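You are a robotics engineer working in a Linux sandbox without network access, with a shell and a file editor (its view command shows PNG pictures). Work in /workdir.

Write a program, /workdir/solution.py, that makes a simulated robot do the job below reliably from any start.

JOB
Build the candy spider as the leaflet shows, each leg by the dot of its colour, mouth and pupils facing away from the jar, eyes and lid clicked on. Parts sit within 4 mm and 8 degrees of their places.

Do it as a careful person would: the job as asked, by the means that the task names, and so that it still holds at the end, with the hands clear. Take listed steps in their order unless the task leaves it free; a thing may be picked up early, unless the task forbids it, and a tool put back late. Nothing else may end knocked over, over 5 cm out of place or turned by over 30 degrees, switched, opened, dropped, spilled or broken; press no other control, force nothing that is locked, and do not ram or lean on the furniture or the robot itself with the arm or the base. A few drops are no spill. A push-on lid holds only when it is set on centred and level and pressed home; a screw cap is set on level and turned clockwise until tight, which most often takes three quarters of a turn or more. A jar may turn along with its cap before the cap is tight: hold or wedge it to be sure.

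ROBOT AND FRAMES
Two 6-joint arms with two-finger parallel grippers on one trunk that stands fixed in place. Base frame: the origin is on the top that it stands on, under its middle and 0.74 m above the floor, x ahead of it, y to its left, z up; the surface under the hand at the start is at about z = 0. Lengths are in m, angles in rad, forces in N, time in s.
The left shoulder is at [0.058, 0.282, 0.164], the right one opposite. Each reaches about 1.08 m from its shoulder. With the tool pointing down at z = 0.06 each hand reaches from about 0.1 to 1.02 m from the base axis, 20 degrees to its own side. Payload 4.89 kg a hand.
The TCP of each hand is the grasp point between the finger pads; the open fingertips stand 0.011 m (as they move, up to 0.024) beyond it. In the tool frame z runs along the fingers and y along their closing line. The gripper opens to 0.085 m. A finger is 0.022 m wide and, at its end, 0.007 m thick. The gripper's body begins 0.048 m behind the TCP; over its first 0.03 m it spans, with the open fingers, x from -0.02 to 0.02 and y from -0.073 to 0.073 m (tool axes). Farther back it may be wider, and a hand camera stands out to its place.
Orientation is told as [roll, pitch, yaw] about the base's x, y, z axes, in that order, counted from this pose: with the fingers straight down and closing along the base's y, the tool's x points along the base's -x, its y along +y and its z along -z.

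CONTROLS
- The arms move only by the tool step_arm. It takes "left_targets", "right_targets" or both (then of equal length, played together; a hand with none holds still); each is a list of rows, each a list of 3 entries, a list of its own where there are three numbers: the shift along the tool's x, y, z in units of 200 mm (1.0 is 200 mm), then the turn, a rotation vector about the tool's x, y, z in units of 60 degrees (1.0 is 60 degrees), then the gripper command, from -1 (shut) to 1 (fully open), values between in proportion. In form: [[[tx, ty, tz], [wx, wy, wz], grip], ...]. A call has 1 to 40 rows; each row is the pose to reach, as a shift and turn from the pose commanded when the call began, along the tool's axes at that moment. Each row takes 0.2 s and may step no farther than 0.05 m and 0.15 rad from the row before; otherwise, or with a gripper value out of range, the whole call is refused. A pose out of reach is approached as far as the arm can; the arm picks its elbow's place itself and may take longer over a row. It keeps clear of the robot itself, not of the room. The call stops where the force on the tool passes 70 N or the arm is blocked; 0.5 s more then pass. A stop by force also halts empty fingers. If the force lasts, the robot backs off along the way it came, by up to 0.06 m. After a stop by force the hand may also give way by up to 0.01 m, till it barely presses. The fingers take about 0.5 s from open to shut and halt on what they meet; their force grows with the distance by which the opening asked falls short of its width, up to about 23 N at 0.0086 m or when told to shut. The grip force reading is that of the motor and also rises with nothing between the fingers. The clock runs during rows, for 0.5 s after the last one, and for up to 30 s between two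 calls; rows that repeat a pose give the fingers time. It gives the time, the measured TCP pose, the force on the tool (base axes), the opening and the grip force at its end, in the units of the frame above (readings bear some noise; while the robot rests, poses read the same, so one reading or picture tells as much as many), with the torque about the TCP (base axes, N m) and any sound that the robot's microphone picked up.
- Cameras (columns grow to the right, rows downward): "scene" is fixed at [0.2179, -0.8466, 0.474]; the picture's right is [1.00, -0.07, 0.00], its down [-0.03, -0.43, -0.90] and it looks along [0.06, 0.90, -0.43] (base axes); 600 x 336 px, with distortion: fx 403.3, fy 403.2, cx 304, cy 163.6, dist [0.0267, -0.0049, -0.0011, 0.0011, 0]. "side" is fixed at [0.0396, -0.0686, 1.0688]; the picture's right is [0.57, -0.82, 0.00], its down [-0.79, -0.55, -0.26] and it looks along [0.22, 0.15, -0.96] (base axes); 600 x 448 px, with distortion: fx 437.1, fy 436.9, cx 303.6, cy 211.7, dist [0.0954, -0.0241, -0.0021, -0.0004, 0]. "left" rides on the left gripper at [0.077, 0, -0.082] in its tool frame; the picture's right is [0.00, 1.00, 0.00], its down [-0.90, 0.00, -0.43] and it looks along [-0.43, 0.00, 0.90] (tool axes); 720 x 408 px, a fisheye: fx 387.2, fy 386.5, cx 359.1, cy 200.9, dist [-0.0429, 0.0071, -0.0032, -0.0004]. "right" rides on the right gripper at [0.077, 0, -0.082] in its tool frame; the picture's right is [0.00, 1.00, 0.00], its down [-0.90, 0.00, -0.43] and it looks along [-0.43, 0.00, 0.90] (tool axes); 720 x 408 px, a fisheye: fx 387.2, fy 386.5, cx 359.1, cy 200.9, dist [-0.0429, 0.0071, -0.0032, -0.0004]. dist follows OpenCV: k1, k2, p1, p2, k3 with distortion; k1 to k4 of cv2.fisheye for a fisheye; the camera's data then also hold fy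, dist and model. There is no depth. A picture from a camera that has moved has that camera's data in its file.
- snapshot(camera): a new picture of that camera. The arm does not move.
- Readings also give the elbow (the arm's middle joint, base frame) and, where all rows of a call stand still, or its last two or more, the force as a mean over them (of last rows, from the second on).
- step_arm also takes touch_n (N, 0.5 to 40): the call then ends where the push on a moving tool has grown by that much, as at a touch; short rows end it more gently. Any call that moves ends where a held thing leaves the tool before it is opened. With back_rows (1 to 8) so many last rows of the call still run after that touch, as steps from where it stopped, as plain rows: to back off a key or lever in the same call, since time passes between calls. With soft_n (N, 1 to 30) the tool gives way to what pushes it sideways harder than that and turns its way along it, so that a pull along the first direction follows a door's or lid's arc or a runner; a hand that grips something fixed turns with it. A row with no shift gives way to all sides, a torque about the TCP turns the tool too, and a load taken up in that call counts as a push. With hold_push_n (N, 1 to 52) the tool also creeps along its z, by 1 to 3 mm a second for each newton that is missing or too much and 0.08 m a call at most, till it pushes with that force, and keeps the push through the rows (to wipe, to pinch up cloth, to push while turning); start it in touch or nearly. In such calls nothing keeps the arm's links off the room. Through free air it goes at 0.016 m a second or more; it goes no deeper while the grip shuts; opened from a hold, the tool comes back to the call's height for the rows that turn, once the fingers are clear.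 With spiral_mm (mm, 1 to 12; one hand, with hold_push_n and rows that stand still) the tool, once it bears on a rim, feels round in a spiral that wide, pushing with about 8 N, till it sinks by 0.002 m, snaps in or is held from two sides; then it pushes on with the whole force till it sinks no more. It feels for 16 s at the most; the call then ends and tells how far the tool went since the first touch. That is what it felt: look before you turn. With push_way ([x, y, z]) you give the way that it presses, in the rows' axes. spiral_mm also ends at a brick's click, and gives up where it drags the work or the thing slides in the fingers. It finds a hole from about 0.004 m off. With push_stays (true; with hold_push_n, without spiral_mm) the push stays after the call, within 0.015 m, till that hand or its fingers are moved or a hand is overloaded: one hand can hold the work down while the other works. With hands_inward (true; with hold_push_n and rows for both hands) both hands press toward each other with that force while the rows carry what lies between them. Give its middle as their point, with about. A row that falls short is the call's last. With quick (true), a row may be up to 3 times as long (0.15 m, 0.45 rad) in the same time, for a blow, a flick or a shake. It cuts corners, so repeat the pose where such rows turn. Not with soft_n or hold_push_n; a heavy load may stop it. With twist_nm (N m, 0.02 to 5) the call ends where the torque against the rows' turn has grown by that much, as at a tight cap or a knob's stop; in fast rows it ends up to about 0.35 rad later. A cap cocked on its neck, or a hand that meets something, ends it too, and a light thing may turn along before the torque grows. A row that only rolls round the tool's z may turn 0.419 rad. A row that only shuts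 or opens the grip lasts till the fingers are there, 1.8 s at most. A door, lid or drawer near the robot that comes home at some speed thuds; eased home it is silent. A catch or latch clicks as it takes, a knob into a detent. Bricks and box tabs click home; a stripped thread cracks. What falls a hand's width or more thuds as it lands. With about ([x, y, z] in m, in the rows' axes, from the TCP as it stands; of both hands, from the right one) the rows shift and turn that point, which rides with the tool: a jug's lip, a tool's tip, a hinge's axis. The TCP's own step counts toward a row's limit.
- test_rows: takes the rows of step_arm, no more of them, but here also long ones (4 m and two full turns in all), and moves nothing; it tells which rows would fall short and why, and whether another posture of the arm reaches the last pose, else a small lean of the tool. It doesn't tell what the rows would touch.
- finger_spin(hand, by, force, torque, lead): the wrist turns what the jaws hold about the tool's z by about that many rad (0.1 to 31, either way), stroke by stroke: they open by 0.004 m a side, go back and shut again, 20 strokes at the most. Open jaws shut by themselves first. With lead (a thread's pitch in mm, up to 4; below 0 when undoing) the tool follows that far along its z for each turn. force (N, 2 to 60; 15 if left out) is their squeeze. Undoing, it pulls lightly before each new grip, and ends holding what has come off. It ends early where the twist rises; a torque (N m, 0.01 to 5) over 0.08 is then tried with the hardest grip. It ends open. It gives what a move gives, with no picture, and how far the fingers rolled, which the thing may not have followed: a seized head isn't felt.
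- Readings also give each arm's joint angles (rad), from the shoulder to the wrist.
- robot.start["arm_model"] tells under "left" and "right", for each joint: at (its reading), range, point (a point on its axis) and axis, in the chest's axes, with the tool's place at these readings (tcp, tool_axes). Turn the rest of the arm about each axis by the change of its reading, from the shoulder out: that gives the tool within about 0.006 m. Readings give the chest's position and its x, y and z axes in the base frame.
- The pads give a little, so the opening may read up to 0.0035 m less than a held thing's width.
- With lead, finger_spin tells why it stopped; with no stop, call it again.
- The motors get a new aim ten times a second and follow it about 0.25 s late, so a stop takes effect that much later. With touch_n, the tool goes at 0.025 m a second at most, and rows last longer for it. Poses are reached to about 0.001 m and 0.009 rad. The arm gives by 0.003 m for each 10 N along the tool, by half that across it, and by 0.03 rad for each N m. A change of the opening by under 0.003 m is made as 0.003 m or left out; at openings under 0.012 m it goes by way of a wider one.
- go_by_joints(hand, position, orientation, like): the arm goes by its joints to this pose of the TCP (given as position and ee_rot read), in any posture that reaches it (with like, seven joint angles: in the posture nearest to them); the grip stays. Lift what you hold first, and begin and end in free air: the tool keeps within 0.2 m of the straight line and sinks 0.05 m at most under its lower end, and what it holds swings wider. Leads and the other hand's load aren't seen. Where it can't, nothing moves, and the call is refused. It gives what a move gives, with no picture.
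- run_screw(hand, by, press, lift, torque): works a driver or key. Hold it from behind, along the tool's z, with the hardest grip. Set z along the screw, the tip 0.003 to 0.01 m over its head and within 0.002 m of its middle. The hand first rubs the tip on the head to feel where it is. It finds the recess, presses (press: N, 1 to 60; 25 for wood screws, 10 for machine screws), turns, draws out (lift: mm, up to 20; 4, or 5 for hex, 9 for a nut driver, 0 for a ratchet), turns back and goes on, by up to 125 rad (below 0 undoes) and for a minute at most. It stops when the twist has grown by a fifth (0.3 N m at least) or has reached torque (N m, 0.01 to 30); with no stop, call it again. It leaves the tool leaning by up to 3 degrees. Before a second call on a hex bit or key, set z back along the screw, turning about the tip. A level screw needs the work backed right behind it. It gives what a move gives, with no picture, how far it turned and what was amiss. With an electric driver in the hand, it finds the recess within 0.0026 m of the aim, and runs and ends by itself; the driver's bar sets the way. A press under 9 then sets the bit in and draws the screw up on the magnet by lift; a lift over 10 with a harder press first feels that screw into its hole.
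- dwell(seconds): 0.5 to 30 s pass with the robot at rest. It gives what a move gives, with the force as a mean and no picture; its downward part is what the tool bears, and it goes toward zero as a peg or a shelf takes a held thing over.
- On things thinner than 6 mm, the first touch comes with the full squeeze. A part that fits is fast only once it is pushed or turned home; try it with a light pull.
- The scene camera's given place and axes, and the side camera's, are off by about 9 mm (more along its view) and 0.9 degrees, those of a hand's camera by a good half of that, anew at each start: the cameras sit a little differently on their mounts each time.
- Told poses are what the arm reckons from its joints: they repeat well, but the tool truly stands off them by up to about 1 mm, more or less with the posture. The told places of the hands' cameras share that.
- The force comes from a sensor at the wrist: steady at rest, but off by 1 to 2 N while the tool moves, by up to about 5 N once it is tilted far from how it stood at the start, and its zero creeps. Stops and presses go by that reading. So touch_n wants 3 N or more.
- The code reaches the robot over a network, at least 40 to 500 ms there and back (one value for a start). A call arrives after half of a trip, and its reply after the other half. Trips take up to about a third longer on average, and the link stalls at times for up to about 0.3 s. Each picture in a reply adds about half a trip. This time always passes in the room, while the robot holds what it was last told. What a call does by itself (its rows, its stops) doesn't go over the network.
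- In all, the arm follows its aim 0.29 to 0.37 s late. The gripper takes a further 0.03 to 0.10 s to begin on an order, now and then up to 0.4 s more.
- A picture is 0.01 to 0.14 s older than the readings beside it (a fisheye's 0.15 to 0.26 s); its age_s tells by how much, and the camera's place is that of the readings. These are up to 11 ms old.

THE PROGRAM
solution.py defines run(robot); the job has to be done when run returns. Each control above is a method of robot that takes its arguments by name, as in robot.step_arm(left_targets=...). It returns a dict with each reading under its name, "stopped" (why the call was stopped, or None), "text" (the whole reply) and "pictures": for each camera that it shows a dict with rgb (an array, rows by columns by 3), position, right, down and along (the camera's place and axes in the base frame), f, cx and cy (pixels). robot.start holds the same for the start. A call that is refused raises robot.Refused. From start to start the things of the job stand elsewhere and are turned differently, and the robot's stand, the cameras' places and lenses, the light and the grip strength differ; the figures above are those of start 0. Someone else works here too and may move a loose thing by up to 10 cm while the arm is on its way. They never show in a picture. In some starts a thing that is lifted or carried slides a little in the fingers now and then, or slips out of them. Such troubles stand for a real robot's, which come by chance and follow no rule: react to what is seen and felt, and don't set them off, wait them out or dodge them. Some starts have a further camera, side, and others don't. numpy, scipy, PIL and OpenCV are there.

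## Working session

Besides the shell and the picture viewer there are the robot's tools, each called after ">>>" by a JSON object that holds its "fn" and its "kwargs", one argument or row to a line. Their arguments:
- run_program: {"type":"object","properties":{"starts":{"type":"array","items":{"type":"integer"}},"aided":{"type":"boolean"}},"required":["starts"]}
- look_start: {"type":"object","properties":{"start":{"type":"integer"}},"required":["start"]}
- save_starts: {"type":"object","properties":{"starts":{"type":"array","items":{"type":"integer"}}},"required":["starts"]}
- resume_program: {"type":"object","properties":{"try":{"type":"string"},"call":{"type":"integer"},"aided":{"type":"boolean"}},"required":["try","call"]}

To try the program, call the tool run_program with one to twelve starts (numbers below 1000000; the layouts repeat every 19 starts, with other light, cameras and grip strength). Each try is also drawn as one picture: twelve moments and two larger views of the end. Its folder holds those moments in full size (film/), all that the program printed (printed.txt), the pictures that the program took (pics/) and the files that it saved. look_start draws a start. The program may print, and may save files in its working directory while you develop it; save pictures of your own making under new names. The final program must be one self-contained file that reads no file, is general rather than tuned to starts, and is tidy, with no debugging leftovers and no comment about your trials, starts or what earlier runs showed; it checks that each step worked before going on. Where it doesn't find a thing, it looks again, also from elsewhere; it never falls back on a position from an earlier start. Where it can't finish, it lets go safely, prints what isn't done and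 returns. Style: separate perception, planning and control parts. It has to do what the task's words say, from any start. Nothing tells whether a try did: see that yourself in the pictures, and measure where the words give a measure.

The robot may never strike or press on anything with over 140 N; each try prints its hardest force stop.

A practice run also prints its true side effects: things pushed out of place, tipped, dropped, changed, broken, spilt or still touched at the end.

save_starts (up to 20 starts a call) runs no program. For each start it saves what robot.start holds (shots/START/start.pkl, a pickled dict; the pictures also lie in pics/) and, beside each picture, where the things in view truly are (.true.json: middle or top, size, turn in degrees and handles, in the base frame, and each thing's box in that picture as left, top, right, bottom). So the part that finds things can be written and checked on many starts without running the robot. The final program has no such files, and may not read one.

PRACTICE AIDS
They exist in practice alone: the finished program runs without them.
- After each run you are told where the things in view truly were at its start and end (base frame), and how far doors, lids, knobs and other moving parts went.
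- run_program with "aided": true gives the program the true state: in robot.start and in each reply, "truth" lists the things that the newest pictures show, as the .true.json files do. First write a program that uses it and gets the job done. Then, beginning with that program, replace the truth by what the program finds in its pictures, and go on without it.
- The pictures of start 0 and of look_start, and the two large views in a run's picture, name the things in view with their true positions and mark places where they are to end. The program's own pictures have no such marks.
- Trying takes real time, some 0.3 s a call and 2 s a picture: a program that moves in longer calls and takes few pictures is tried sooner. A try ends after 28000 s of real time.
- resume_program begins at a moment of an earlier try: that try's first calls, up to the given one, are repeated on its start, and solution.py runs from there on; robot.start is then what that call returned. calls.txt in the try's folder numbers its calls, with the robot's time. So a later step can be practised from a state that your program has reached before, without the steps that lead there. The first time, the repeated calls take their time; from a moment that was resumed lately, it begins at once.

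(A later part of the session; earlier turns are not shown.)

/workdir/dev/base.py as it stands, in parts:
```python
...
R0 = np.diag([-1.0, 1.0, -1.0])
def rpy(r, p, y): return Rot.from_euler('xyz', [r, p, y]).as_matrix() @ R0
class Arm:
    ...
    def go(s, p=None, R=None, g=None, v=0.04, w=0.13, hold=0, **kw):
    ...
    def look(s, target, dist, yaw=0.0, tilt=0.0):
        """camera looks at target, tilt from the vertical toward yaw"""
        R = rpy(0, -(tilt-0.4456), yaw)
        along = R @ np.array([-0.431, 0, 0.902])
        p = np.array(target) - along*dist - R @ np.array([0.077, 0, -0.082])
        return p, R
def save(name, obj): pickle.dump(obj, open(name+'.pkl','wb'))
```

View /workdir/v/a.png

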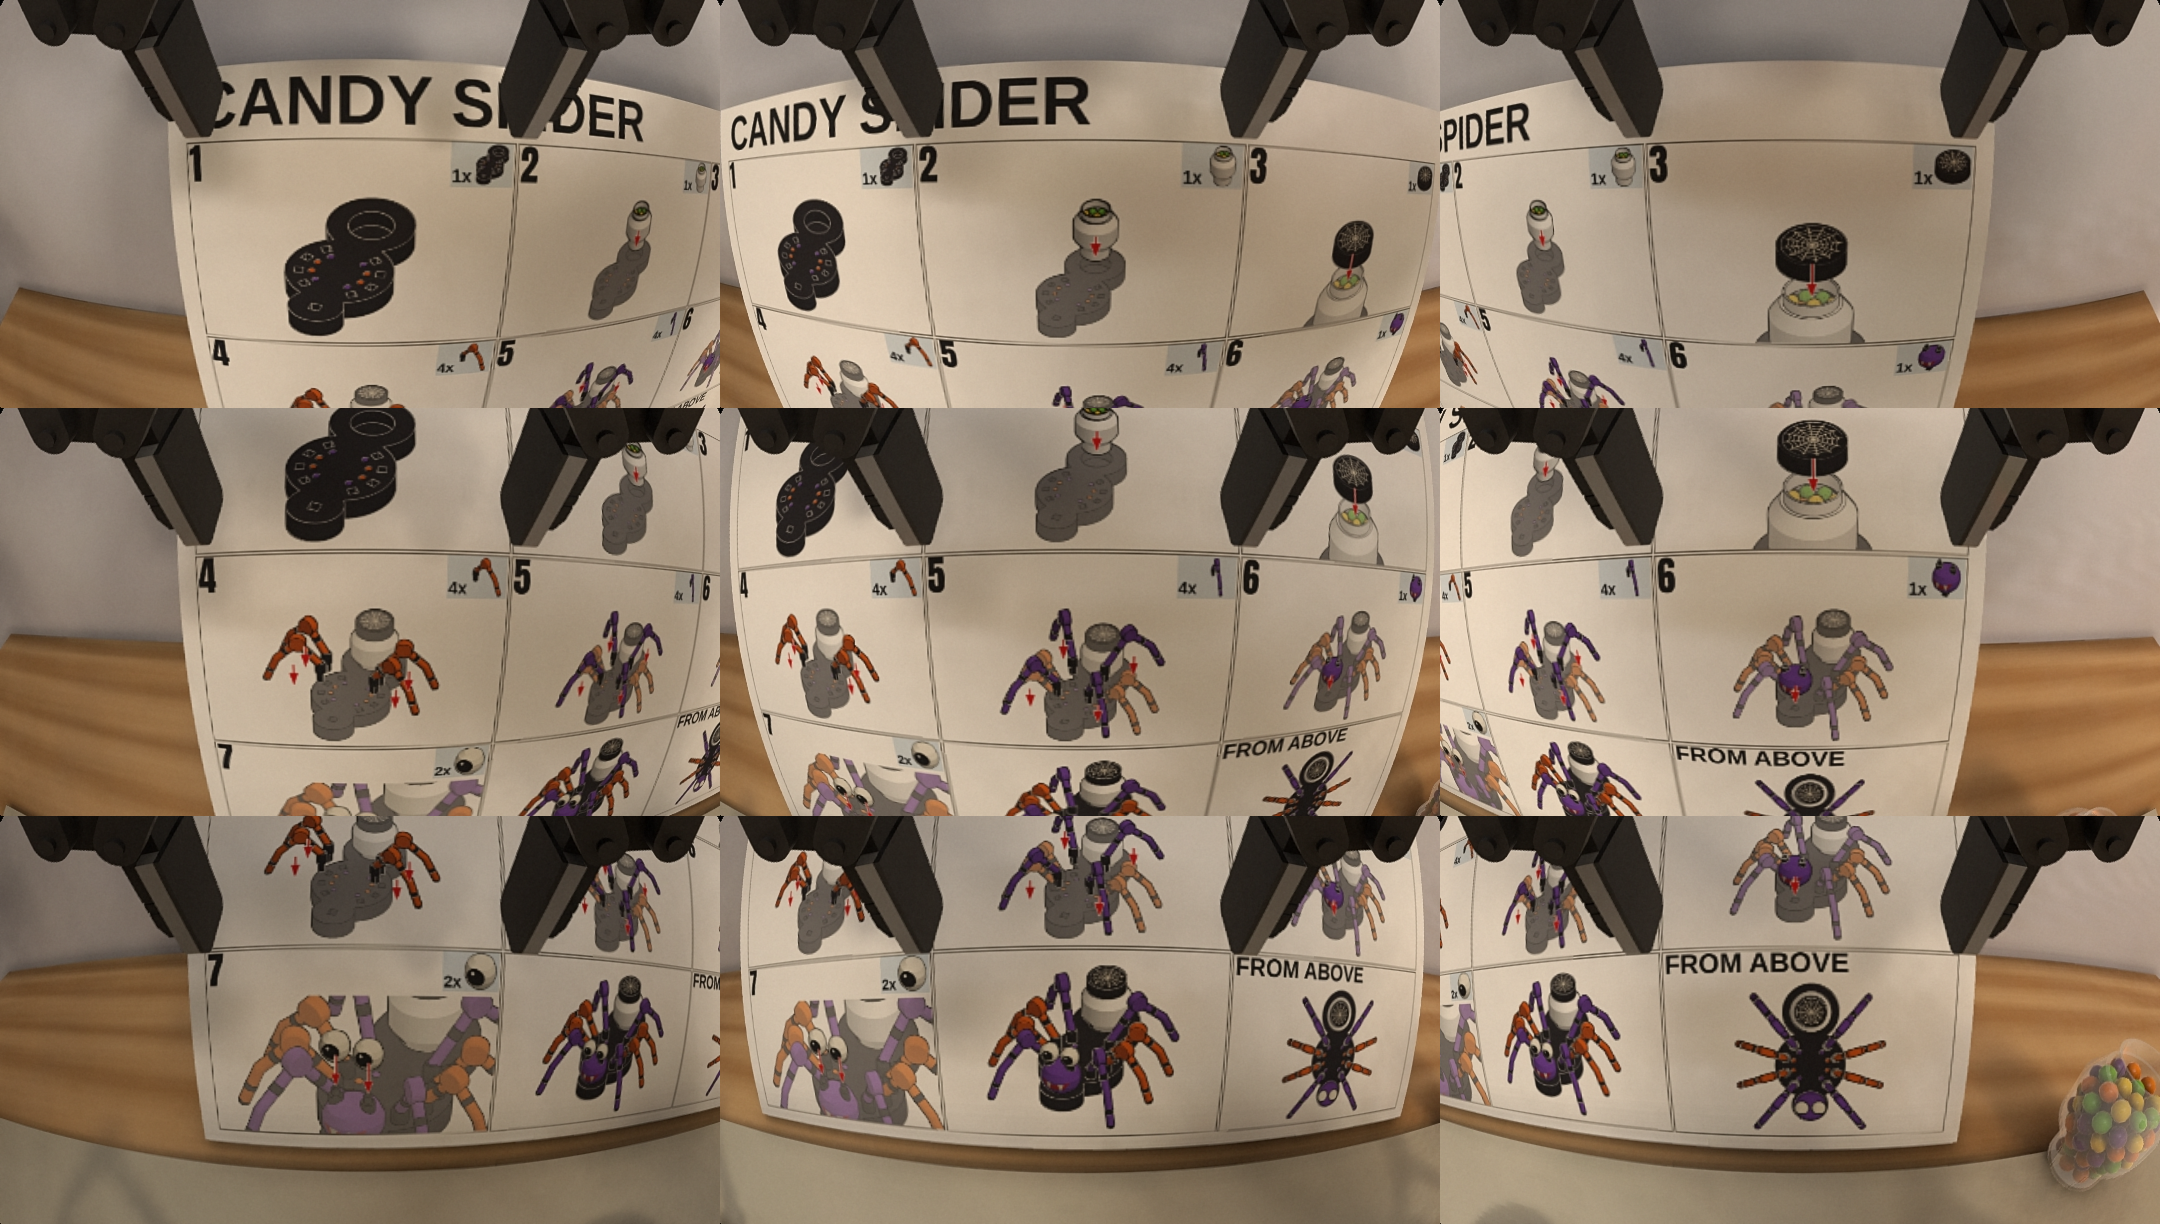

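View /workdir/v/b.png

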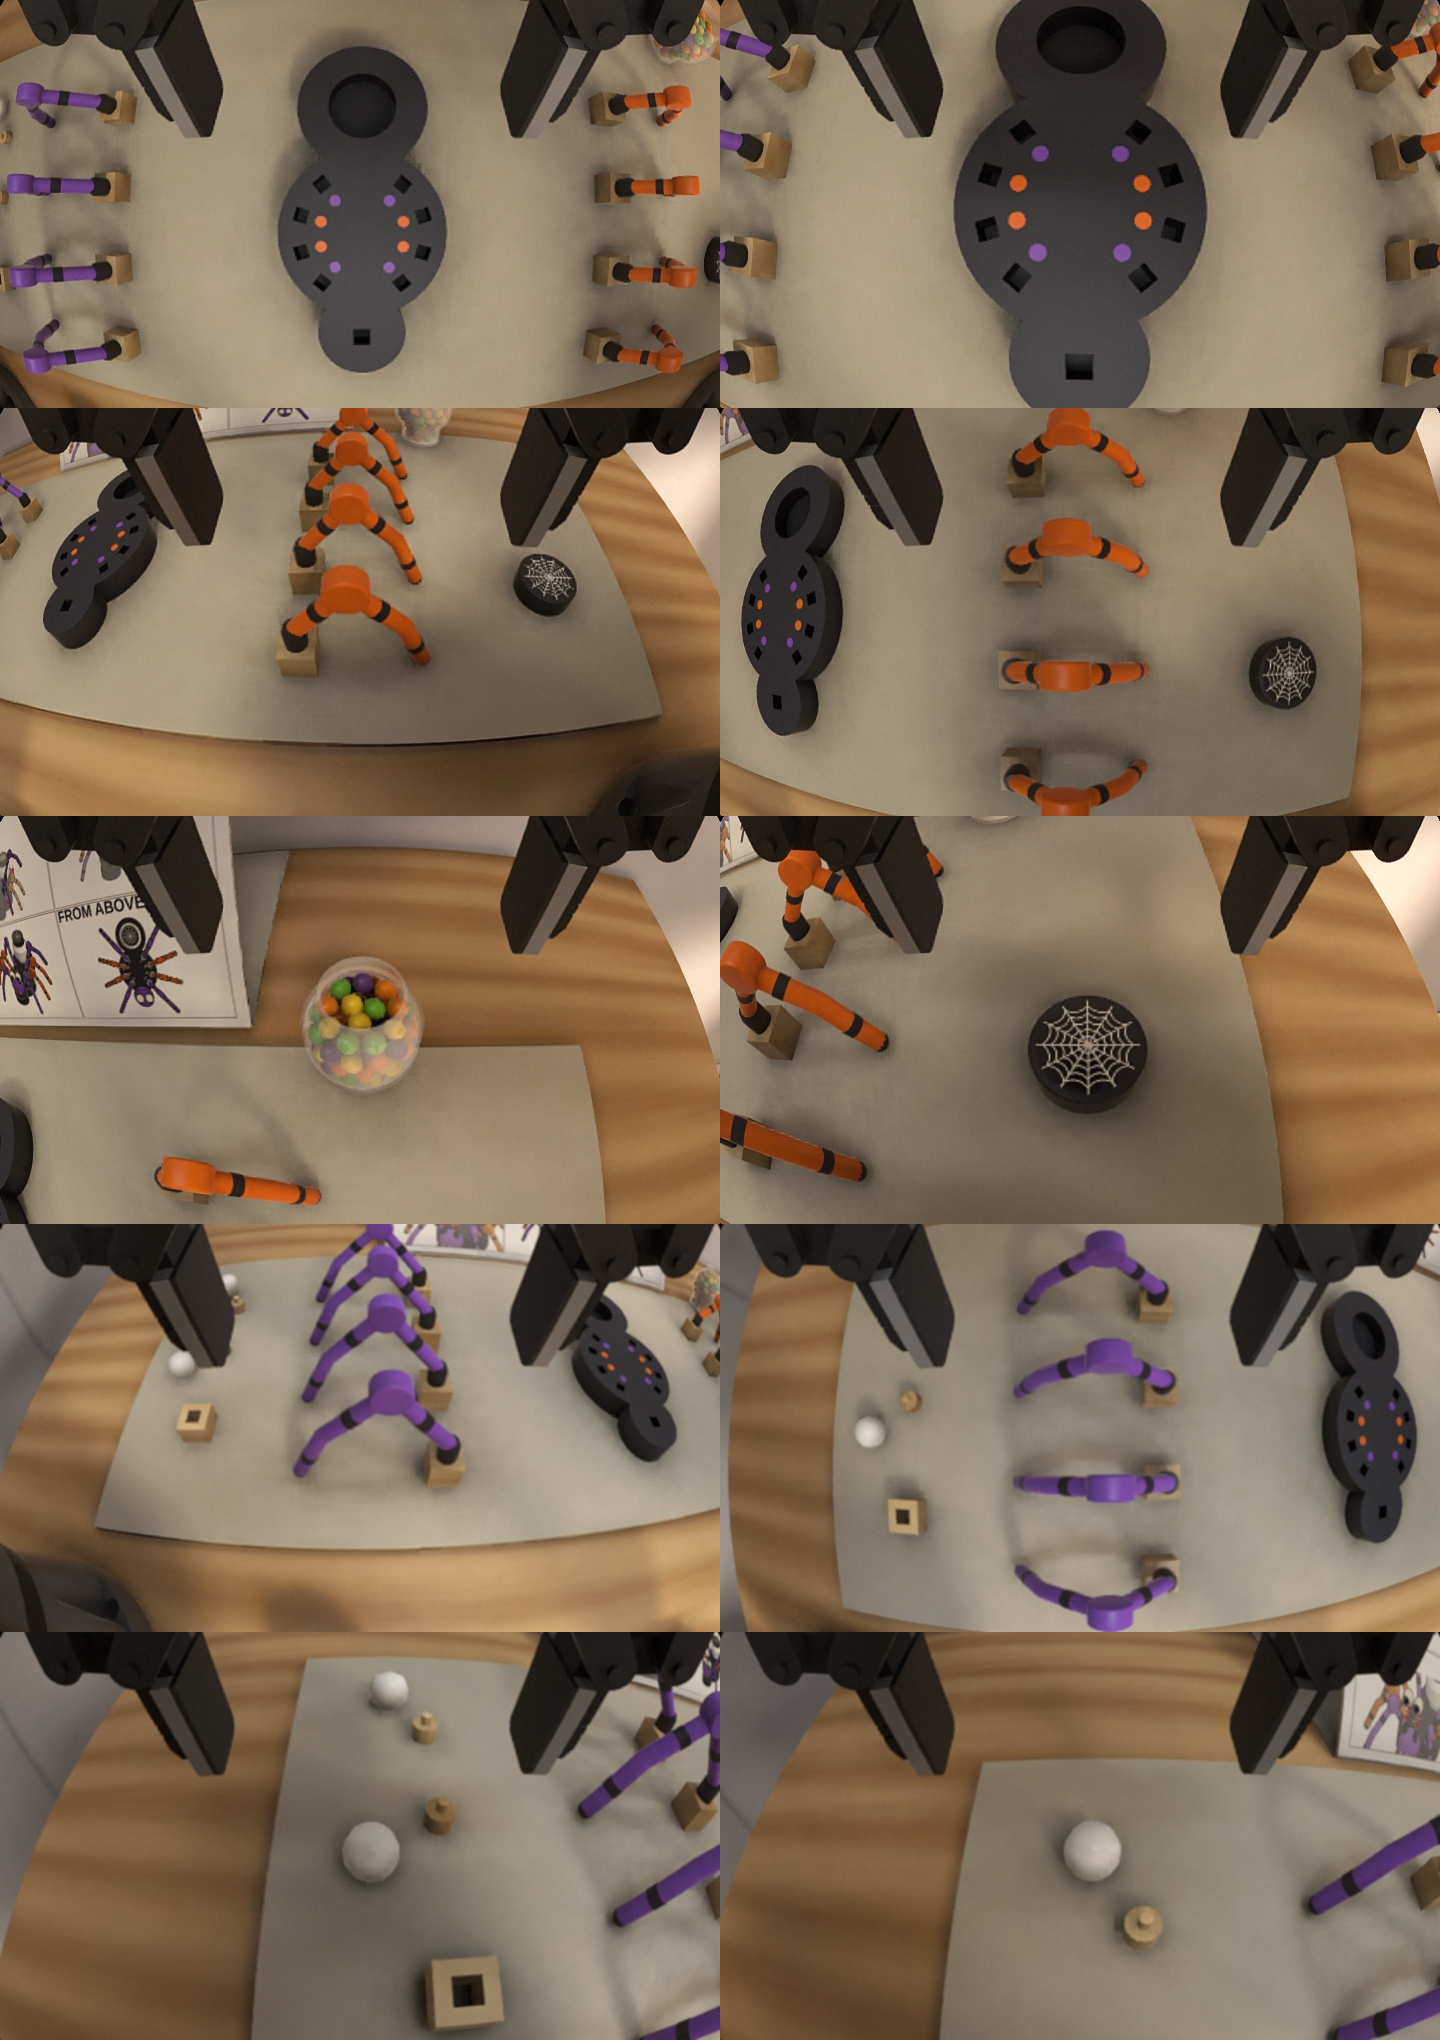

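```bash
cd /workdir && cat dev/base.py > solution.py; cat >> solution.py <<'EOF'
def run(robot):
    L, Rr = Arm(robot,'left'), Arm(robot,'right')
    T = robot.start['truth']
    B = np.array([t for t in T if t['name']=='spider body'][0]['centre']); B[2]=0.028
    out=[]
    def shot(a, tag):
        r = robot.snapshot(camera=a.side)
        out.append(dict(tag=tag, side=a.side, pic=r['pictures'][a.side], p=r[a.side+'_position'], rot=r[a.side+'_ee_rot'], q=r[a.side+'_joint angles'], w=r[a.side+'_grip_width'], truth=r.get('truth')))
    L.go([0.35,0.35,0.35]); Rr.go([0.35,-0.35,0.35])
    for a,sg in ((L,1),(Rr,-1)):
        a.go([B[0],B[1],0.25])
        for yaw in (0,0.8,1.57,2.3,0.8,-0.8,-1.57,-2.3,-0.8):
            if (yaw*sg>2.0 and False): continue
            for tilt,d in ((0.1,0.2),(0.45,0.2),(0.8,0.22)) if abs(yaw)<2 else ((0.45,0.2),):
                p,R=a.look(B+[-0.015,0,0],d,yaw,tilt)
                a.go(p,R,hold=1); shot(a,'body')
        a.go([B[0],B[1],0.25],rpy(0,0,0))
        for g in (0.5,0,-0.5,-1,1):
            a.go(g=g,hold=2); shot(a,'fingers')
        a.go([0.35,0.35*sg,0.35])
    save('shots',out)
EOF
```

```text
(no output)
```

>>> {"fn": "run_program", "kwargs": {
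  "starts": [1],
  "aided": true
}}

```text
start 1: the program crashed; ended at 10 s after 5 calls; force stops 0; side effects: none; picture: runs/004_start1/film.png
truly, at the start (base frame, m): spider body middle [0.368, -0.01, 0.017], turned -90.0 degrees; long spider leg middle [0.264, 0.22, 0.051], turned 90.0 degrees; short spider leg middle [0.264, -0.23, 0.044], turned -90.0 degrees; short spider leg middle [0.324, -0.23, 0.044], turned -90.0 degrees; long spider leg middle [0.324, 0.22, 0.051], turned 90.0 degrees; long spider leg middle [0.384, 0.22, 0.051], turned 90.0 degrees; short spider leg middle [0.384, -0.23, 0.044], turned -90.0 degrees; short spider leg middle [0.444, -0.23, 0.044], turned -90.0 degrees; long spider leg middle [0.444, 0.22, 0.051], turned 90.0 degrees; spider head middle [0.222, 0.32, 0.04], turned 91.0 degrees; globe jar middle [0.514, -0.291, 0.044], turned 14.0 degrees; googly eye middle [0.39, 0.412, 0.017], turned 73.0 degrees; googly eye middle [0.531, 0.327, 0.017], turned 179.0 degrees; cobweb lid middle [0.338, -0.415, 0.014], turned 50.0 degrees; candy spider leaflet middle [0.644, -0.01, 0.133], turned -90.0 degrees; spider board middle [0.374, -0.01, 0.014], turned -90.0 degrees
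truly, at the end (base frame, m): spider body middle [0.368, -0.01, 0.017], turned -90.0 degrees; long spider leg middle [0.264, 0.22, 0.051], turned 90.0 degrees; short spider leg middle [0.264, -0.23, 0.044], turned -90.0 degrees; short spider leg middle [0.324, -0.23, 0.044], turned -90.0 degrees; long spider leg middle [0.324, 0.22, 0.051], turned 90.0 degrees; long spider leg middle [0.384, 0.22, 0.051], turned 90.0 degrees; short spider leg middle [0.384, -0.23, 0.044], turned -90.0 degrees; short spider leg middle [0.444, -0.23, 0.044], turned -90.0 degrees; long spider leg middle [0.444, 0.22, 0.051], turned 90.0 degrees; spider head middle [0.222, 0.32, 0.04], turned 91.0 degrees; globe jar middle [0.514, -0.291, 0.044], turned 14.0 degrees; googly eye middle [0.39, 0.412, 0.017], turned 73.0 degrees; googly eye middle [0.531, 0.327, 0.017], turned 179.0 degrees; cobweb lid middle [0.338, -0.415, 0.014], turned 50.0 degrees; spider board middle [0.374, -0.01, 0.014], turned -90.0 degrees; candy spider leaflet middle [0.644, -0.01, 0.133], turned -90.0 degrees
left go [0.35 0.35 0.35] -> [0.3501 0.3496 0.3501] [-0.002, -0.004, 0.0] F [ 0.1  0.1 -0.1] w 0.0852 None t 2.0 []
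right go [ 0.35 -0.35  0.35] -> [ 0.3495 -0.349   0.3503] [0.004, -0.002, 0.002] F [-0.5 -0.2 -0.1] w 0.0852 None t 4.7 []
left go [ 0.368 -0.01   0.25 ] -> [ 0.3677 -0.0104  0.2495] [0.002, 0.0, 0.0] F [ 0.2  0.3 -0.4] w 0.0852 None t 7.8 []
left go [ 0.3777 -0.01    0.1237] -> [ 0.3778 -0.0099  0.1234] [0.0, 0.348, -0.002] F [0.8 0.8 0.5] w 0.0852 None t 9.7 []
Traceback (most recent call last):
  File "solution.py", line 51, in run
    a.go(p,R,hold=1); shot(a,'body')
                      ~~~~^^^^^^^^^^
  File "solution.py", line 43, in shot
    out.append(dict(tag=tag, side=a.side, pic=r['pictures'][a.side], p=r[a.side+'_position'], rot=r[a.side+'_ee_rot'], q=r[a.side+'_joint angles'], w=r[a.side+'_grip_width'], truth=r.get('truth')))
                                                                       ~^^^^^^^^^^^^^^^^^^^^
KeyError: 'left_position'
```

```bash
cd /workdir && python3 - <<'EOF'
s=open('solution.py').read()
s=s.replace("p=r[a.side+'_position'], rot=r[a.side+'_ee_rot'], q=r[a.side+'_joint angles'], w=r[a.side+'_grip_width']","p=a.r[a.side+'_position'], rot=a.r[a.side+'_ee_rot'], q=a.r[a.side+'_joint angles'], w=a.r[a.side+'_grip_width'], cp=a.p, cR=a.R")
open('solution.py','w').write(s)
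EOF
```

```text
(no output)
```

>>> {"fn": "run_program", "kwargs": {
  "starts": [1],
  "aided": true
}}

```text
start 1: the program ran to its end; ended at 157 s after 120 calls; force stops 0; side effects: none; picture: runs/005_start1/film.png
truly, at the start (base frame, m): spider body middle [0.368, -0.01, 0.017], turned -90.0 degrees; long spider leg middle [0.264, 0.22, 0.051], turned 90.0 degrees; short spider leg middle [0.264, -0.23, 0.044], turned -90.0 degrees; short spider leg middle [0.324, -0.23, 0.044], turned -90.0 degrees; long spider leg middle [0.324, 0.22, 0.051], turned 90.0 degrees; long spider leg middle [0.384, 0.22, 0.051], turned 90.0 degrees; short spider leg middle [0.384, -0.23, 0.044], turned -90.0 degrees; short spider leg middle [0.444, -0.23, 0.044], turned -90.0 degrees; long spider leg middle [0.444, 0.22, 0.051], turned 90.0 degrees; spider head middle [0.222, 0.32, 0.04], turned 91.0 degrees; globe jar middle [0.514, -0.291, 0.044], turned 14.0 degrees; googly eye middle [0.39, 0.412, 0.017], turned 73.0 degrees; googly eye middle [0.531, 0.327, 0.017], turned 179.0 degrees; cobweb lid middle [0.338, -0.415, 0.014], turned 50.0 degrees; candy spider leaflet middle [0.644, -0.01, 0.133], turned -90.0 degrees; spider board middle [0.374, -0.01, 0.014], turned -90.0 degrees
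truly, at the end (base frame, m): spider body middle [0.368, -0.01, 0.017], turned -90.0 degrees; long spider leg middle [0.264, 0.22, 0.051], turned 90.0 degrees; short spider leg middle [0.264, -0.23, 0.044], turned -90.0 degrees; short spider leg middle [0.324, -0.23, 0.044], turned -90.0 degrees; long spider leg middle [0.324, 0.22, 0.051], turned 90.0 degrees; long spider leg middle [0.384, 0.22, 0.051], turned 90.0 degrees; short spider leg middle [0.384, -0.23, 0.044], turned -90.0 degrees; short spider leg middle [0.444, -0.23, 0.044], turned -90.0 degrees; long spider leg middle [0.444, 0.22, 0.051], turned 90.0 degrees; spider head middle [0.222, 0.32, 0.04], turned 91.0 degrees; globe jar middle [0.514, -0.291, 0.044], turned 14.0 degrees; googly eye middle [0.39, 0.412, 0.017], turned 73.0 degrees; googly eye middle [0.531, 0.327, 0.017], turned 179.0 degrees; cobweb lid middle [0.338, -0.415, 0.014], turned 50.0 degrees
124 ] [-0.003, 0.348, 0.801] F [ 0.  -0.7 -0.1] w 0.0852 None t 111.0 []
right go [ 0.3463 -0.0169  0.1264] -> [ 0.3463 -0.0175  0.1267] [0.002, -0.004, 0.803] F [-0.2 -0.3 -0.4] w 0.0852 None t 113.1 []
right go [ 0.3132 -0.051   0.131 ] -> [ 0.3125 -0.051   0.1315] [-0.002, -0.353, 0.804] F [-0.8 -0.2  0.5] w 0.0852 None t 115.1 []
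right go [ 0.3702 -0.0277  0.1237] -> [ 0.3697 -0.0281  0.1235] [0.0, 0.347, -0.801] F [-0.9  0.5  0.3] w 0.0852 None t 119.3 []
right go [ 0.3463 -0.0031  0.1264] -> [ 0.3462 -0.0034  0.1268] [0.005, -0.005, -0.799] F [-0.3 -0.1 -0.1] w 0.0852 None t 121.4 []
right go [0.3132 0.031  0.131 ] -> [0.3137 0.0313 0.1312] [0.0, -0.358, -0.801] F [-0.7 -1.4 -0.2] w 0.0852 None t 123.4 []
right go [ 0.353  -0.0347  0.1237] -> [ 0.3529 -0.0346  0.1244] [-0.002, 0.346, -1.567] F [-1.4  0.2  0.4] w 0.0852 None t 126.4 []
right go [ 0.353  -0.0004  0.1264] -> [ 0.3527 -0.0004  0.127 ] [0.005, -0.005, -1.569] F [-0.6 -0.5 -0.5] w 0.0852 None t 128.5 []
right go [0.353  0.0471 0.131 ] -> [0.3528 0.0473 0.1315] [0.004, -0.359, -1.572] F [-0.2 -1.4 -0.4] w 0.0852 None t 130.5 []
right go [ 0.3594 -0.0028  0.1264] -> [ 0.3589 -0.0023  0.1265] [0.0, -0.002, -2.302] F [-0.9 -0.2 -0.3] w 0.0852 None t 133.3 []
right go [ 0.3702 -0.0277  0.1237] -> [ 0.3704 -0.0275  0.1242] [-0.005, 0.346, -0.806] F [-0.6  1.   0. ] w 0.0852 None t 137.2 []
right go [ 0.3463 -0.0031  0.1264] -> [ 0.3464 -0.0032  0.1275] [-0.002, -0.002, -0.798] F [-0.1 -0.8 -0.2] w 0.0852 None t 139.2 []
right go [0.3132 0.031  0.131 ] -> [0.3129 0.0314 0.1323] [0.002, -0.355, -0.799] F [-0.7 -0.8 -0.1] w 0.0852 None t 141.2 []
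right go [ 0.368 -0.01   0.25 ] -> [ 0.3676 -0.0098  0.2503] [0.004, 0.003, 0.0] F [-0.5  0.  -0.3] w 0.0852 None t 143.8 []
right go [ 0.368 -0.01   0.25 ] -> [ 0.3677 -0.0099  0.2503] [0.002, 0.003, 0.0] F [-0.7 -0.3 -0.4] w 0.064 None t 145.6 []
right go [ 0.368 -0.01   0.25 ] -> [ 0.3677 -0.0099  0.2502] [0.002, 0.003, 0.0] F [-0.6 -0.3 -0.3] w 0.042 None t 147.6 []
right go [ 0.368 -0.01   0.25 ] -> [ 0.3677 -0.0099  0.2502] [0.002, 0.003, 0.0] F [-0.6 -0.3 -0.4] w 0.0212 None t 149.6 []
right go [ 0.368 -0.01   0.25 ] -> [ 0.3677 -0.0099  0.2502] [0.002, 0.003, 0.0] F [-0.5 -0.3 -0.2] w 0.0 None t 151.7 []
right go [ 0.368 -0.01   0.25 ] -> [ 0.3677 -0.0098  0.2501] [0.002, 0.003, 0.0] F [-0.6 -0.1 -0.4] w 0.0852 None t 154.1 []
right go [ 0.35 -0.35  0.35] -> [ 0.3492 -0.349   0.3504] [0.004, -0.002, 0.0] F [-0.4 -0.3 -0.2] w 0.0852 None t 157.1 []
```

```bash
cd /workdir && cat > dev/view.py <<'EOF'
import numpy as np, cv2, pickle
def sheet(ims, cols, name, scale=1.0, labels=None):
    out=[]
    for i,im in enumerate(ims):
        im=np.ascontiguousarray(im[:,:,::-1]) if im.ndim==3 else cv2.cvtColor(im,cv2.COLOR_GRAY2BGR)
        if scale!=1: im=cv2.resize(im,None,fx=scale,fy=scale,interpolation=cv2.INTER_AREA if scale<1 else cv2.INTER_CUBIC)
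        cv2.putText(im,str(labels[i]) if labels else str(i),(4,16),0,0.55,(0,255,0),1,cv2.LINE_AA)
        out.append(im)
    h=max(i.shape[0] for i in out); w=max(i.shape[1] for i in out)
    out=[np.pad(i,((0,h-i.shape[0]),(0,w-i.shape[1]),(0,0))) for i in out]
    while len(out)%cols: out.append(np.zeros_like(out[0]))
    cv2.imwrite('/workdir/v/'+name+'.png',np.vstack([np.hstack(out[r:r+cols]) for r in range(0,len(out),cols)]))
def load(p): return pickle.load(open(p,'rb'))
EOF
python3 -c "
import sys; sys.path.insert(0,'dev')
from view import *
o=load('runs/005_start1/shots.pkl')
print(len(o))
sheet([s['pic']['rgb'] for s in o[:28]],5,'a',0.5)
from base import *
for s in o[::3]:
    p=s['pic']; R=rpy(*s['rot']); C=np.stack([p['right'],p['down'],p['along']],1)
    print(s['side'],np.round(R.T@(p['position']-s['p']),4), np.round(Rot.from_matrix(R.T@C).as_rotvec(),4), p['age_s'],p['position'],s['rot'])
print(o[0]['pic']['position'].tolist(),o[0]['pic']['right'].tolist())
"
```

```text
56
left [ 0.0768 -0.0005 -0.0812] [-0.3477 -0.3512  1.5411] 0.167 [ 0.3329 -0.0102  0.2263] [0.0, 0.344, -0.002]
left [ 0.0769 -0.0001 -0.0806] [-0.3456 -0.3507  1.5417] 0.16 [ 0.3388 -0.0248  0.2259] [0.002, 0.342, 0.8]
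left [ 0.0774 -0.     -0.0807] [-0.348  -0.3475  1.5413] 0.161 [ 0.3532 -0.0312  0.226 ] [0.003, 0.344, 1.571]
left [ 0.0771  0.0002 -0.081 ] [-0.3476 -0.3461  1.5425] 0.176 [ 0.4106 -0.0749  0.2073] [0.003, -0.005, 2.302]
left [ 0.0774 -0.0003 -0.0808] [-0.3465 -0.3474  1.5409] 0.18 [ 0.2428 -0.1233  0.1811] [-0.002, -0.351, 0.796]
left [ 0.0768 -0.0001 -0.0808] [-0.3475 -0.3503  1.5411] 0.156 [0.2434 0.1024 0.1813] [0.0, -0.353, -0.799]
left [ 0.0768  0.0002 -0.0809] [-0.3514 -0.3484  1.5408] 0.181 [0.3531 0.1469 0.1811] [-0.002, -0.355, -1.573]
left [ 0.0765 -0.0003 -0.0809] [-0.3488 -0.3497  1.5414] 0.169 [0.2921 0.0518 0.2076] [0.0, -0.004, -0.799]
left [ 0.0769 -0.0001 -0.0809] [-0.3465 -0.3519  1.5405] 0.165 [ 0.2908 -0.01    0.3319] [0.002, 0.0, 0.0]
left [ 0.0769 -0.0001 -0.0809] [-0.3465 -0.3519  1.5405] 0.165 [ 0.2908 -0.01    0.3318] [0.002, 0.0, 0.0]
right [ 0.0768 -0.0014 -0.0809] [-0.348  -0.3498  1.5384] 0.209 [ 0.1957 -0.0107  0.18  ] [-0.002, -0.356, -0.002]
right [ 0.0772 -0.001  -0.0813] [-0.3466 -0.3472  1.5405] 0.212 [ 0.243  -0.1233  0.1806] [0.0, -0.356, 0.798]
right [ 0.0776 -0.0001 -0.0814] [-0.347  -0.3461  1.5427] 0.214 [ 0.3524 -0.1677  0.1813] [-0.005, -0.354, 1.571]
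right [ 0.0771 -0.0008 -0.0809] [-0.3453 -0.3477  1.5413] 0.211 [ 0.2932 -0.0739  0.2073] [0.002, -0.004, 0.803]
right [ 0.0759 -0.0007 -0.0812] [-0.3484 -0.3508  1.5409] 0.207 [0.2922 0.0505 0.2076] [0.005, -0.005, -0.799]
right [ 0.0759  0.0001 -0.0814] [-0.3507 -0.3496  1.5411] 0.199 [0.3523 0.0759 0.208 ] [0.005, -0.005, -1.569]
right [ 0.076  -0.0003 -0.0815] [-0.3489 -0.3522  1.5419] 0.196 [0.3401 0.0042 0.2266] [-0.005, 0.346, -0.806]
right [ 0.0769 -0.0009 -0.0812] [-0.3468 -0.3509  1.5411] 0.183 [ 0.291  -0.011   0.3317] [0.002, 0.003, 0.0]
right [ 0.0769 -0.0009 -0.0812] [-0.3467 -0.3508  1.5411] 0.204 [ 0.291  -0.011   0.3316] [0.002, 0.003, 0.0]
[0.3329, -0.0102, 0.2263] [0.0004, 1.0, -0.0021]
```

View /workdir/v/a.png

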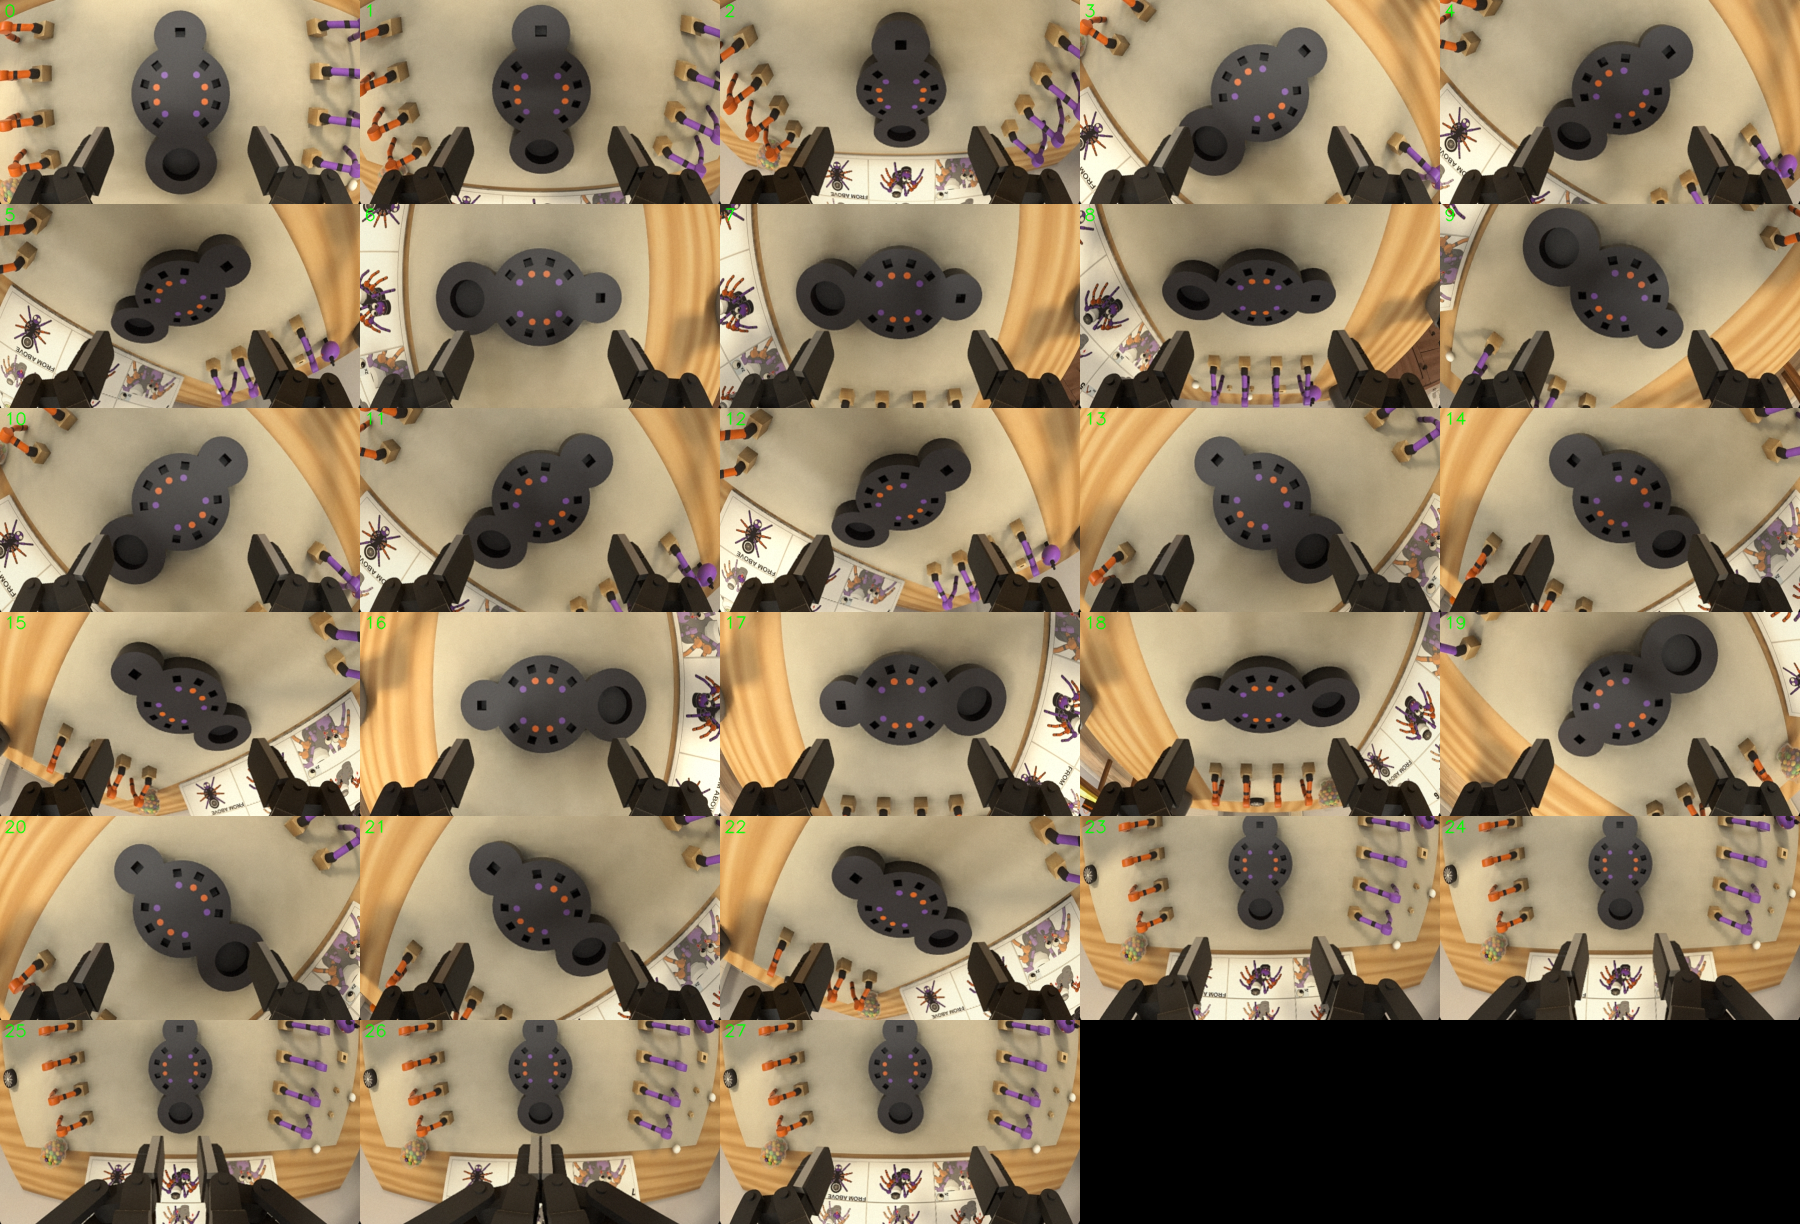

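```bash
cd /workdir && cat > dev/cam.py <<'EOF'
import numpy as np, cv2
from scipy.spatial.transform import Rotation as Rot
class Cam:
    def __init__(s, pic, corr=None, pose=None):
        s.rgb = pic['rgb']; s.f = np.array([pic['f'], pic.get('fy', pic['f'])]); s.c = np.array([pic['cx'], pic['cy']]); s.k = np.array(pic['dist'])
        C = np.stack([pic['right'], pic['down'], pic['along']], 1); u,_,vt = np.linalg.svd(C)
        s.R0, s.p0 = u@vt, np.array(pic['position'], float)
        if pose is not None: s.R0, s.p0 = pose
        s.correct(np.zeros(6) if corr is None else corr)
    def correct(s, x):
        s.p = s.p0 + s.R0 @ x[:3]; s.R = s.R0 @ Rot.from_rotvec(x[3:6]).as_matrix(); return s
    def project(s, P):
        q = (np.asarray(P) - s.p) @ s.R
        r = np.hypot(q[...,0], q[...,1]) + 1e-12; t = np.arctan2(r, q[...,2]); t2=t*t
        d = t*(1+t2*(s.k[0]+t2*(s.k[1]+t2*(s.k[2]+t2*s.k[3]))))
        return q[...,:2]*(d/r)[...,None]*s.f + s.c
    def rays(s, uv):
        m = (np.asarray(uv,float)-s.c)/s.f; d = np.hypot(m[...,0],m[...,1])+1e-12; t=d.copy()
        for _ in range(8):
            t2=t*t; t = d/(1+t2*(s.k[0]+t2*(s.k[1]+t2*(s.k[2]+t2*s.k[3]))))
        q = np.concatenate([m*(np.sin(t)/d)[...,None], np.cos(t)[...,None]], -1)
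        return q @ s.R.T
    def on_plane(s, uv, z):
        r = s.rays(uv); return s.p + r*((z-s.p[2])/r[...,2])[...,None]
    def ortho(s, centre, ax, ay, nx, ny, res):
        i,j = np.meshgrid((np.arange(nx)-(nx-1)/2)*res, (np.arange(ny)-(ny-1)/2)*res)
        uv = s.project(np.array(centre)+i[...,None]*np.array(ax)+j[...,None]*np.array(ay)).astype(np.float32)
        return cv2.remap(s.rgb, uv[...,0], uv[...,1], cv2.INTER_CUBIC)
EOF
cat > dev/cal1.py <<'EOF'
import sys; sys.path.insert(0,'dev')
from view import *; from cam import *; from base import rpy
from scipy.optimize import least_squares
o=[s for s in load('runs/005_start1/shots.pkl') if s['tag']=='body']
B=np.array([0.368,-0.01,0.028])
def dots(cam):
    im=cam.rgb.astype(np.float32)
    ch=im.max(2)-im.min(2)
    r,g,b=im[...,0],im[...,1],im[...,2]
    out=[]
    for name,score in (('o',r-b),('p',b-g)):
        m=(score>(70 if name=='o' else 18)).astype(np.uint8)
        n,lab,st,ce=cv2.connectedComponentsWithStats(m)
        for i in range(1,n):
            if not 25<st[i,4]<300: continue
            P=cam.on_plane(ce[i],0.028)
            if np.linalg.norm(P-B-[-0.015,0,0])>0.045: continue
            x0,y0,w,h=st[i,:4]; sl=np.s_[y0-3:y0+h+3,x0-3:x0+w+3]
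            sc=im[sl].sum(2) if False else score[sl]
            bg=np.median(np.r_[sc[0],sc[-1],sc[:,0],sc[:,-1]]); top=np.percentile(sc,90)
            wgt=np.clip((sc-bg)/(top-bg)*1.6-0.3,0,1)
            yy,xx=np.mgrid[sl]
            out.append((name,np.array([(wgt*xx).sum(),(wgt*yy).sum()])/wgt.sum()))
    return out
ang=np.radians([45,75,105,135,-135,-105,-75,-45])
nom=np.stack([np.cos(ang),np.sin(ang),0*ang],1)*0.027+B+[-0.015,0,0]
for mode in ('told','tcp'):
  for side in ('left','right'):
    obs=[]
    for s in o:
        if s['side']!=side: continue
        c=Cam(s['pic'])
        if mode=='tcp':
            R=rpy(*s['rot']); M=Rot.from_rotvec([-0.3477,-0.3492,1.5412]).as_matrix()
            c=Cam(s['pic'],pose=(c.R0, np.array(s['p'])+c.R0@M.T@np.array([0.077,0,-0.081])))
        d=dots(c)
        if len(d)!=8: print('n',len(d)); continue
        uv=np.array([u for _,u in d]); P=c.on_plane(uv,0.028); P=P-P.mean(0)+nom.mean(0)
        idx=[np.argmin(np.linalg.norm(P-q,axis=1)) for q in nom]
        obs.append((c,uv[idx]))
    def res(x):
        return np.concatenate([(c.correct(x[:6]).project(nom+x[6:].reshape(8,3))-uv).ravel() for c,uv in obs])
    f=least_squares(res,np.zeros(30),x_scale=0.001)
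    r=res(f.x).reshape(-1,8,2)
    print(mode,side,np.round(f.x[:3]*1000,2),np.round(np.degrees(f.x[3:6]),2),'rms',r.std(),'within',(r-r.mean(1,keepdims=True)).std())
    P=nom+f.x[6:].reshape(8,3); m=P.mean(0); print(m); 
    if mode=='told':
        print(np.round((P-m)*1000,2).tolist()); print(np.round(r.mean(1),2).tolist())
        np.save(f'v/corr_{side}.npy',f.x[:6])
        ims=[c.ortho(m,[0,-1,0],[-1,0,0],600,1200,0.0002).astype(float) for c,_ in obs]
        sheet([np.clip(np.median(ims[::3],0)*2,0,255).astype(np.uint8)],1,'ortho_'+side)
EOF
python3 dev/cal1.py
```

```text
told left [ 1.41  5.09 -3.57] [-0.67 -0.73  0.74] rms 0.23381102460799624 within 0.0816075362328014
[ 0.35402682 -0.01075778  0.02749439]
[[20.75, 16.55, -0.05], [7.96, 25.32, -0.04], [-7.56, 25.44, -0.06], [-20.48, 16.85, -0.03], [-20.74, -16.55, 0.02], [-7.97, -25.3, 0.07], [7.55, -25.43, 0.06], [20.48, -16.86, 0.04]]
[[0.18, -0.28], [-0.14, 0.04], [-0.15, -0.02], [0.15, -0.15], [-0.35, -0.09], [-0.18, 0.05], [0.09, 0.06], [0.21, -0.06], [0.25, 0.46], [-0.1, -0.21], [0.3, 0.06], [-0.09, 0.24], [-0.23, 0.31], [0.07, 0.02], [-0.41, -0.11], [-0.07, -0.21], [0.06, 0.28], [0.44, 0.09], [-0.11, -0.19], [-0.1, -0.22], [0.24, -0.03], [-0.38, 0.31], [0.33, -0.35]]
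told right [ 0.12 -1.7   0.15] [-0.43 -0.07 -0.37] rms 0.28657063634743213 within 0.07854377955407017
[ 0.35424898 -0.01090582  0.02822998]
[[19.58, 15.83, -0.13], [7.37, 24.07, -0.14], [-7.37, 24.09, -0.11], [-19.56, 15.85, -0.03], [-19.56, -15.84, 0.13], [-7.36, -24.06, 0.14], [7.34, -24.07, 0.11], [19.56, -15.86, 0.04]]
[[0.06, -0.09], [-0.57, 0.08], [-0.5, 0.32], [0.25, 0.11], [0.04, -0.41], [-0.23, -0.19], [-0.34, 0.29], [0.35, 0.44], [0.16, -0.09], [0.15, 0.21], [-0.09, 0.26], [0.06, -0.25], [-0.28, 0.09], [0.18, -0.48], [0.22, -0.01], [0.15, -0.03], [-0.34, 0.21], [0.28, -0.2], [0.53, -0.46], [0.14, 0.14], [-0.01, -0.36], [-0.42, 0.14], [0.22, 0.29]]
tcp left [0.46 6.03 2.1 ] [-0.43 -0.42  0.3 ] rms 0.1912439555010052 within 0.0607332727965663
[ 0.35391796 -0.01009104  0.02802135]
tcp right [ 0.8  -1.73 -3.99] [-0.54 -0.22 -0.16] rms 0.2907321895638925 within 0.07556257477594314
[ 0.35406953 -0.00963433  0.028727  ]
```

```bash
cd /workdir && sed -i "s/ if s\['tag'\]=='body'\]/]/; s/if not 25<st/if not 12<st/" dev/cal1.py && python3 dev/cal1.py
```

```text
told left [1.37 5.14 3.64] [-0.6  -0.74  0.91] rms 0.21890921197347918 within 0.06939290690141595
[ 0.3539819  -0.01077912  0.02741011]
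[[20.07, 15.91, -0.04], [7.75, 24.42, -0.02], [-7.23, 24.57, -0.05], [-19.72, 16.32, -0.03], [-20.06, -15.91, 0.01], [-7.76, -24.4, 0.05], [7.22, -24.56, 0.04], [19.73, -16.34, 0.04]]
[[0.13, -0.28], [-0.15, 0.01], [-0.16, -0.0], [0.12, -0.19], [-0.32, -0.15], [-0.18, 0.07], [0.08, 0.1], [0.21, -0.05], [0.25, 0.49], [-0.12, -0.25], [0.34, 0.1], [-0.05, 0.24], [-0.2, 0.34], [0.07, 0.05], [-0.45, -0.1], [-0.11, -0.21], [0.1, 0.31], [0.44, 0.02], [-0.12, -0.19], [-0.1, -0.25], [0.24, -0.01], [-0.42, 0.32], [0.35, -0.35], [0.01, 0.02], [0.01, -0.01], [0.01, -0.01], [0.01, -0.01], [-0.0, 0.0]]
told right [ 0.15 -2.18 -1.15] [-0.56 -0.08  0.14] rms 0.2675974864233382 within 0.09332806962472759
[ 0.35425992 -0.01091629  0.02829207]
[[19.84, 15.77, -0.09], [7.61, 24.16, -0.09], [-7.22, 24.32, -0.08], [-19.55, 16.15, -0.01], [-19.82, -15.78, 0.08], [-7.62, -24.17, 0.09], [7.19, -24.32, 0.07], [19.56, -16.14, 0.03]]
[[0.06, -0.1], [-0.57, 0.1], [-0.51, 0.29], [0.24, 0.09], [0.03, -0.39], [-0.24, -0.21], [-0.35, 0.28], [0.34, 0.46], [0.15, -0.12], [0.16, 0.24], [-0.1, 0.24], [0.06, -0.24], [-0.28, 0.06], [0.18, -0.51], [0.21, 0.02], [0.14, -0.05], [-0.35, 0.19], [0.28, -0.17], [0.53, -0.48], [0.14, 0.15], [-0.01, -0.38], [-0.43, 0.17], [0.22, 0.26], [-0.0, 0.02], [0.02, 0.01], [0.04, 0.02], [0.03, -0.02], [0.02, 0.04]]
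tcp left [0.46 5.84 4.51] [-0.47 -0.43  0.64] rms 0.17776285592935018 within 0.060063026518117714
[ 0.35390458 -0.01010668  0.02802301]
tcp right [ 0.88 -1.79 -2.62] [-0.56 -0.24  0.36] rms 0.26951890745641144 within 0.08399742332286575
[ 0.35406661 -0.00965243  0.02872931]
```

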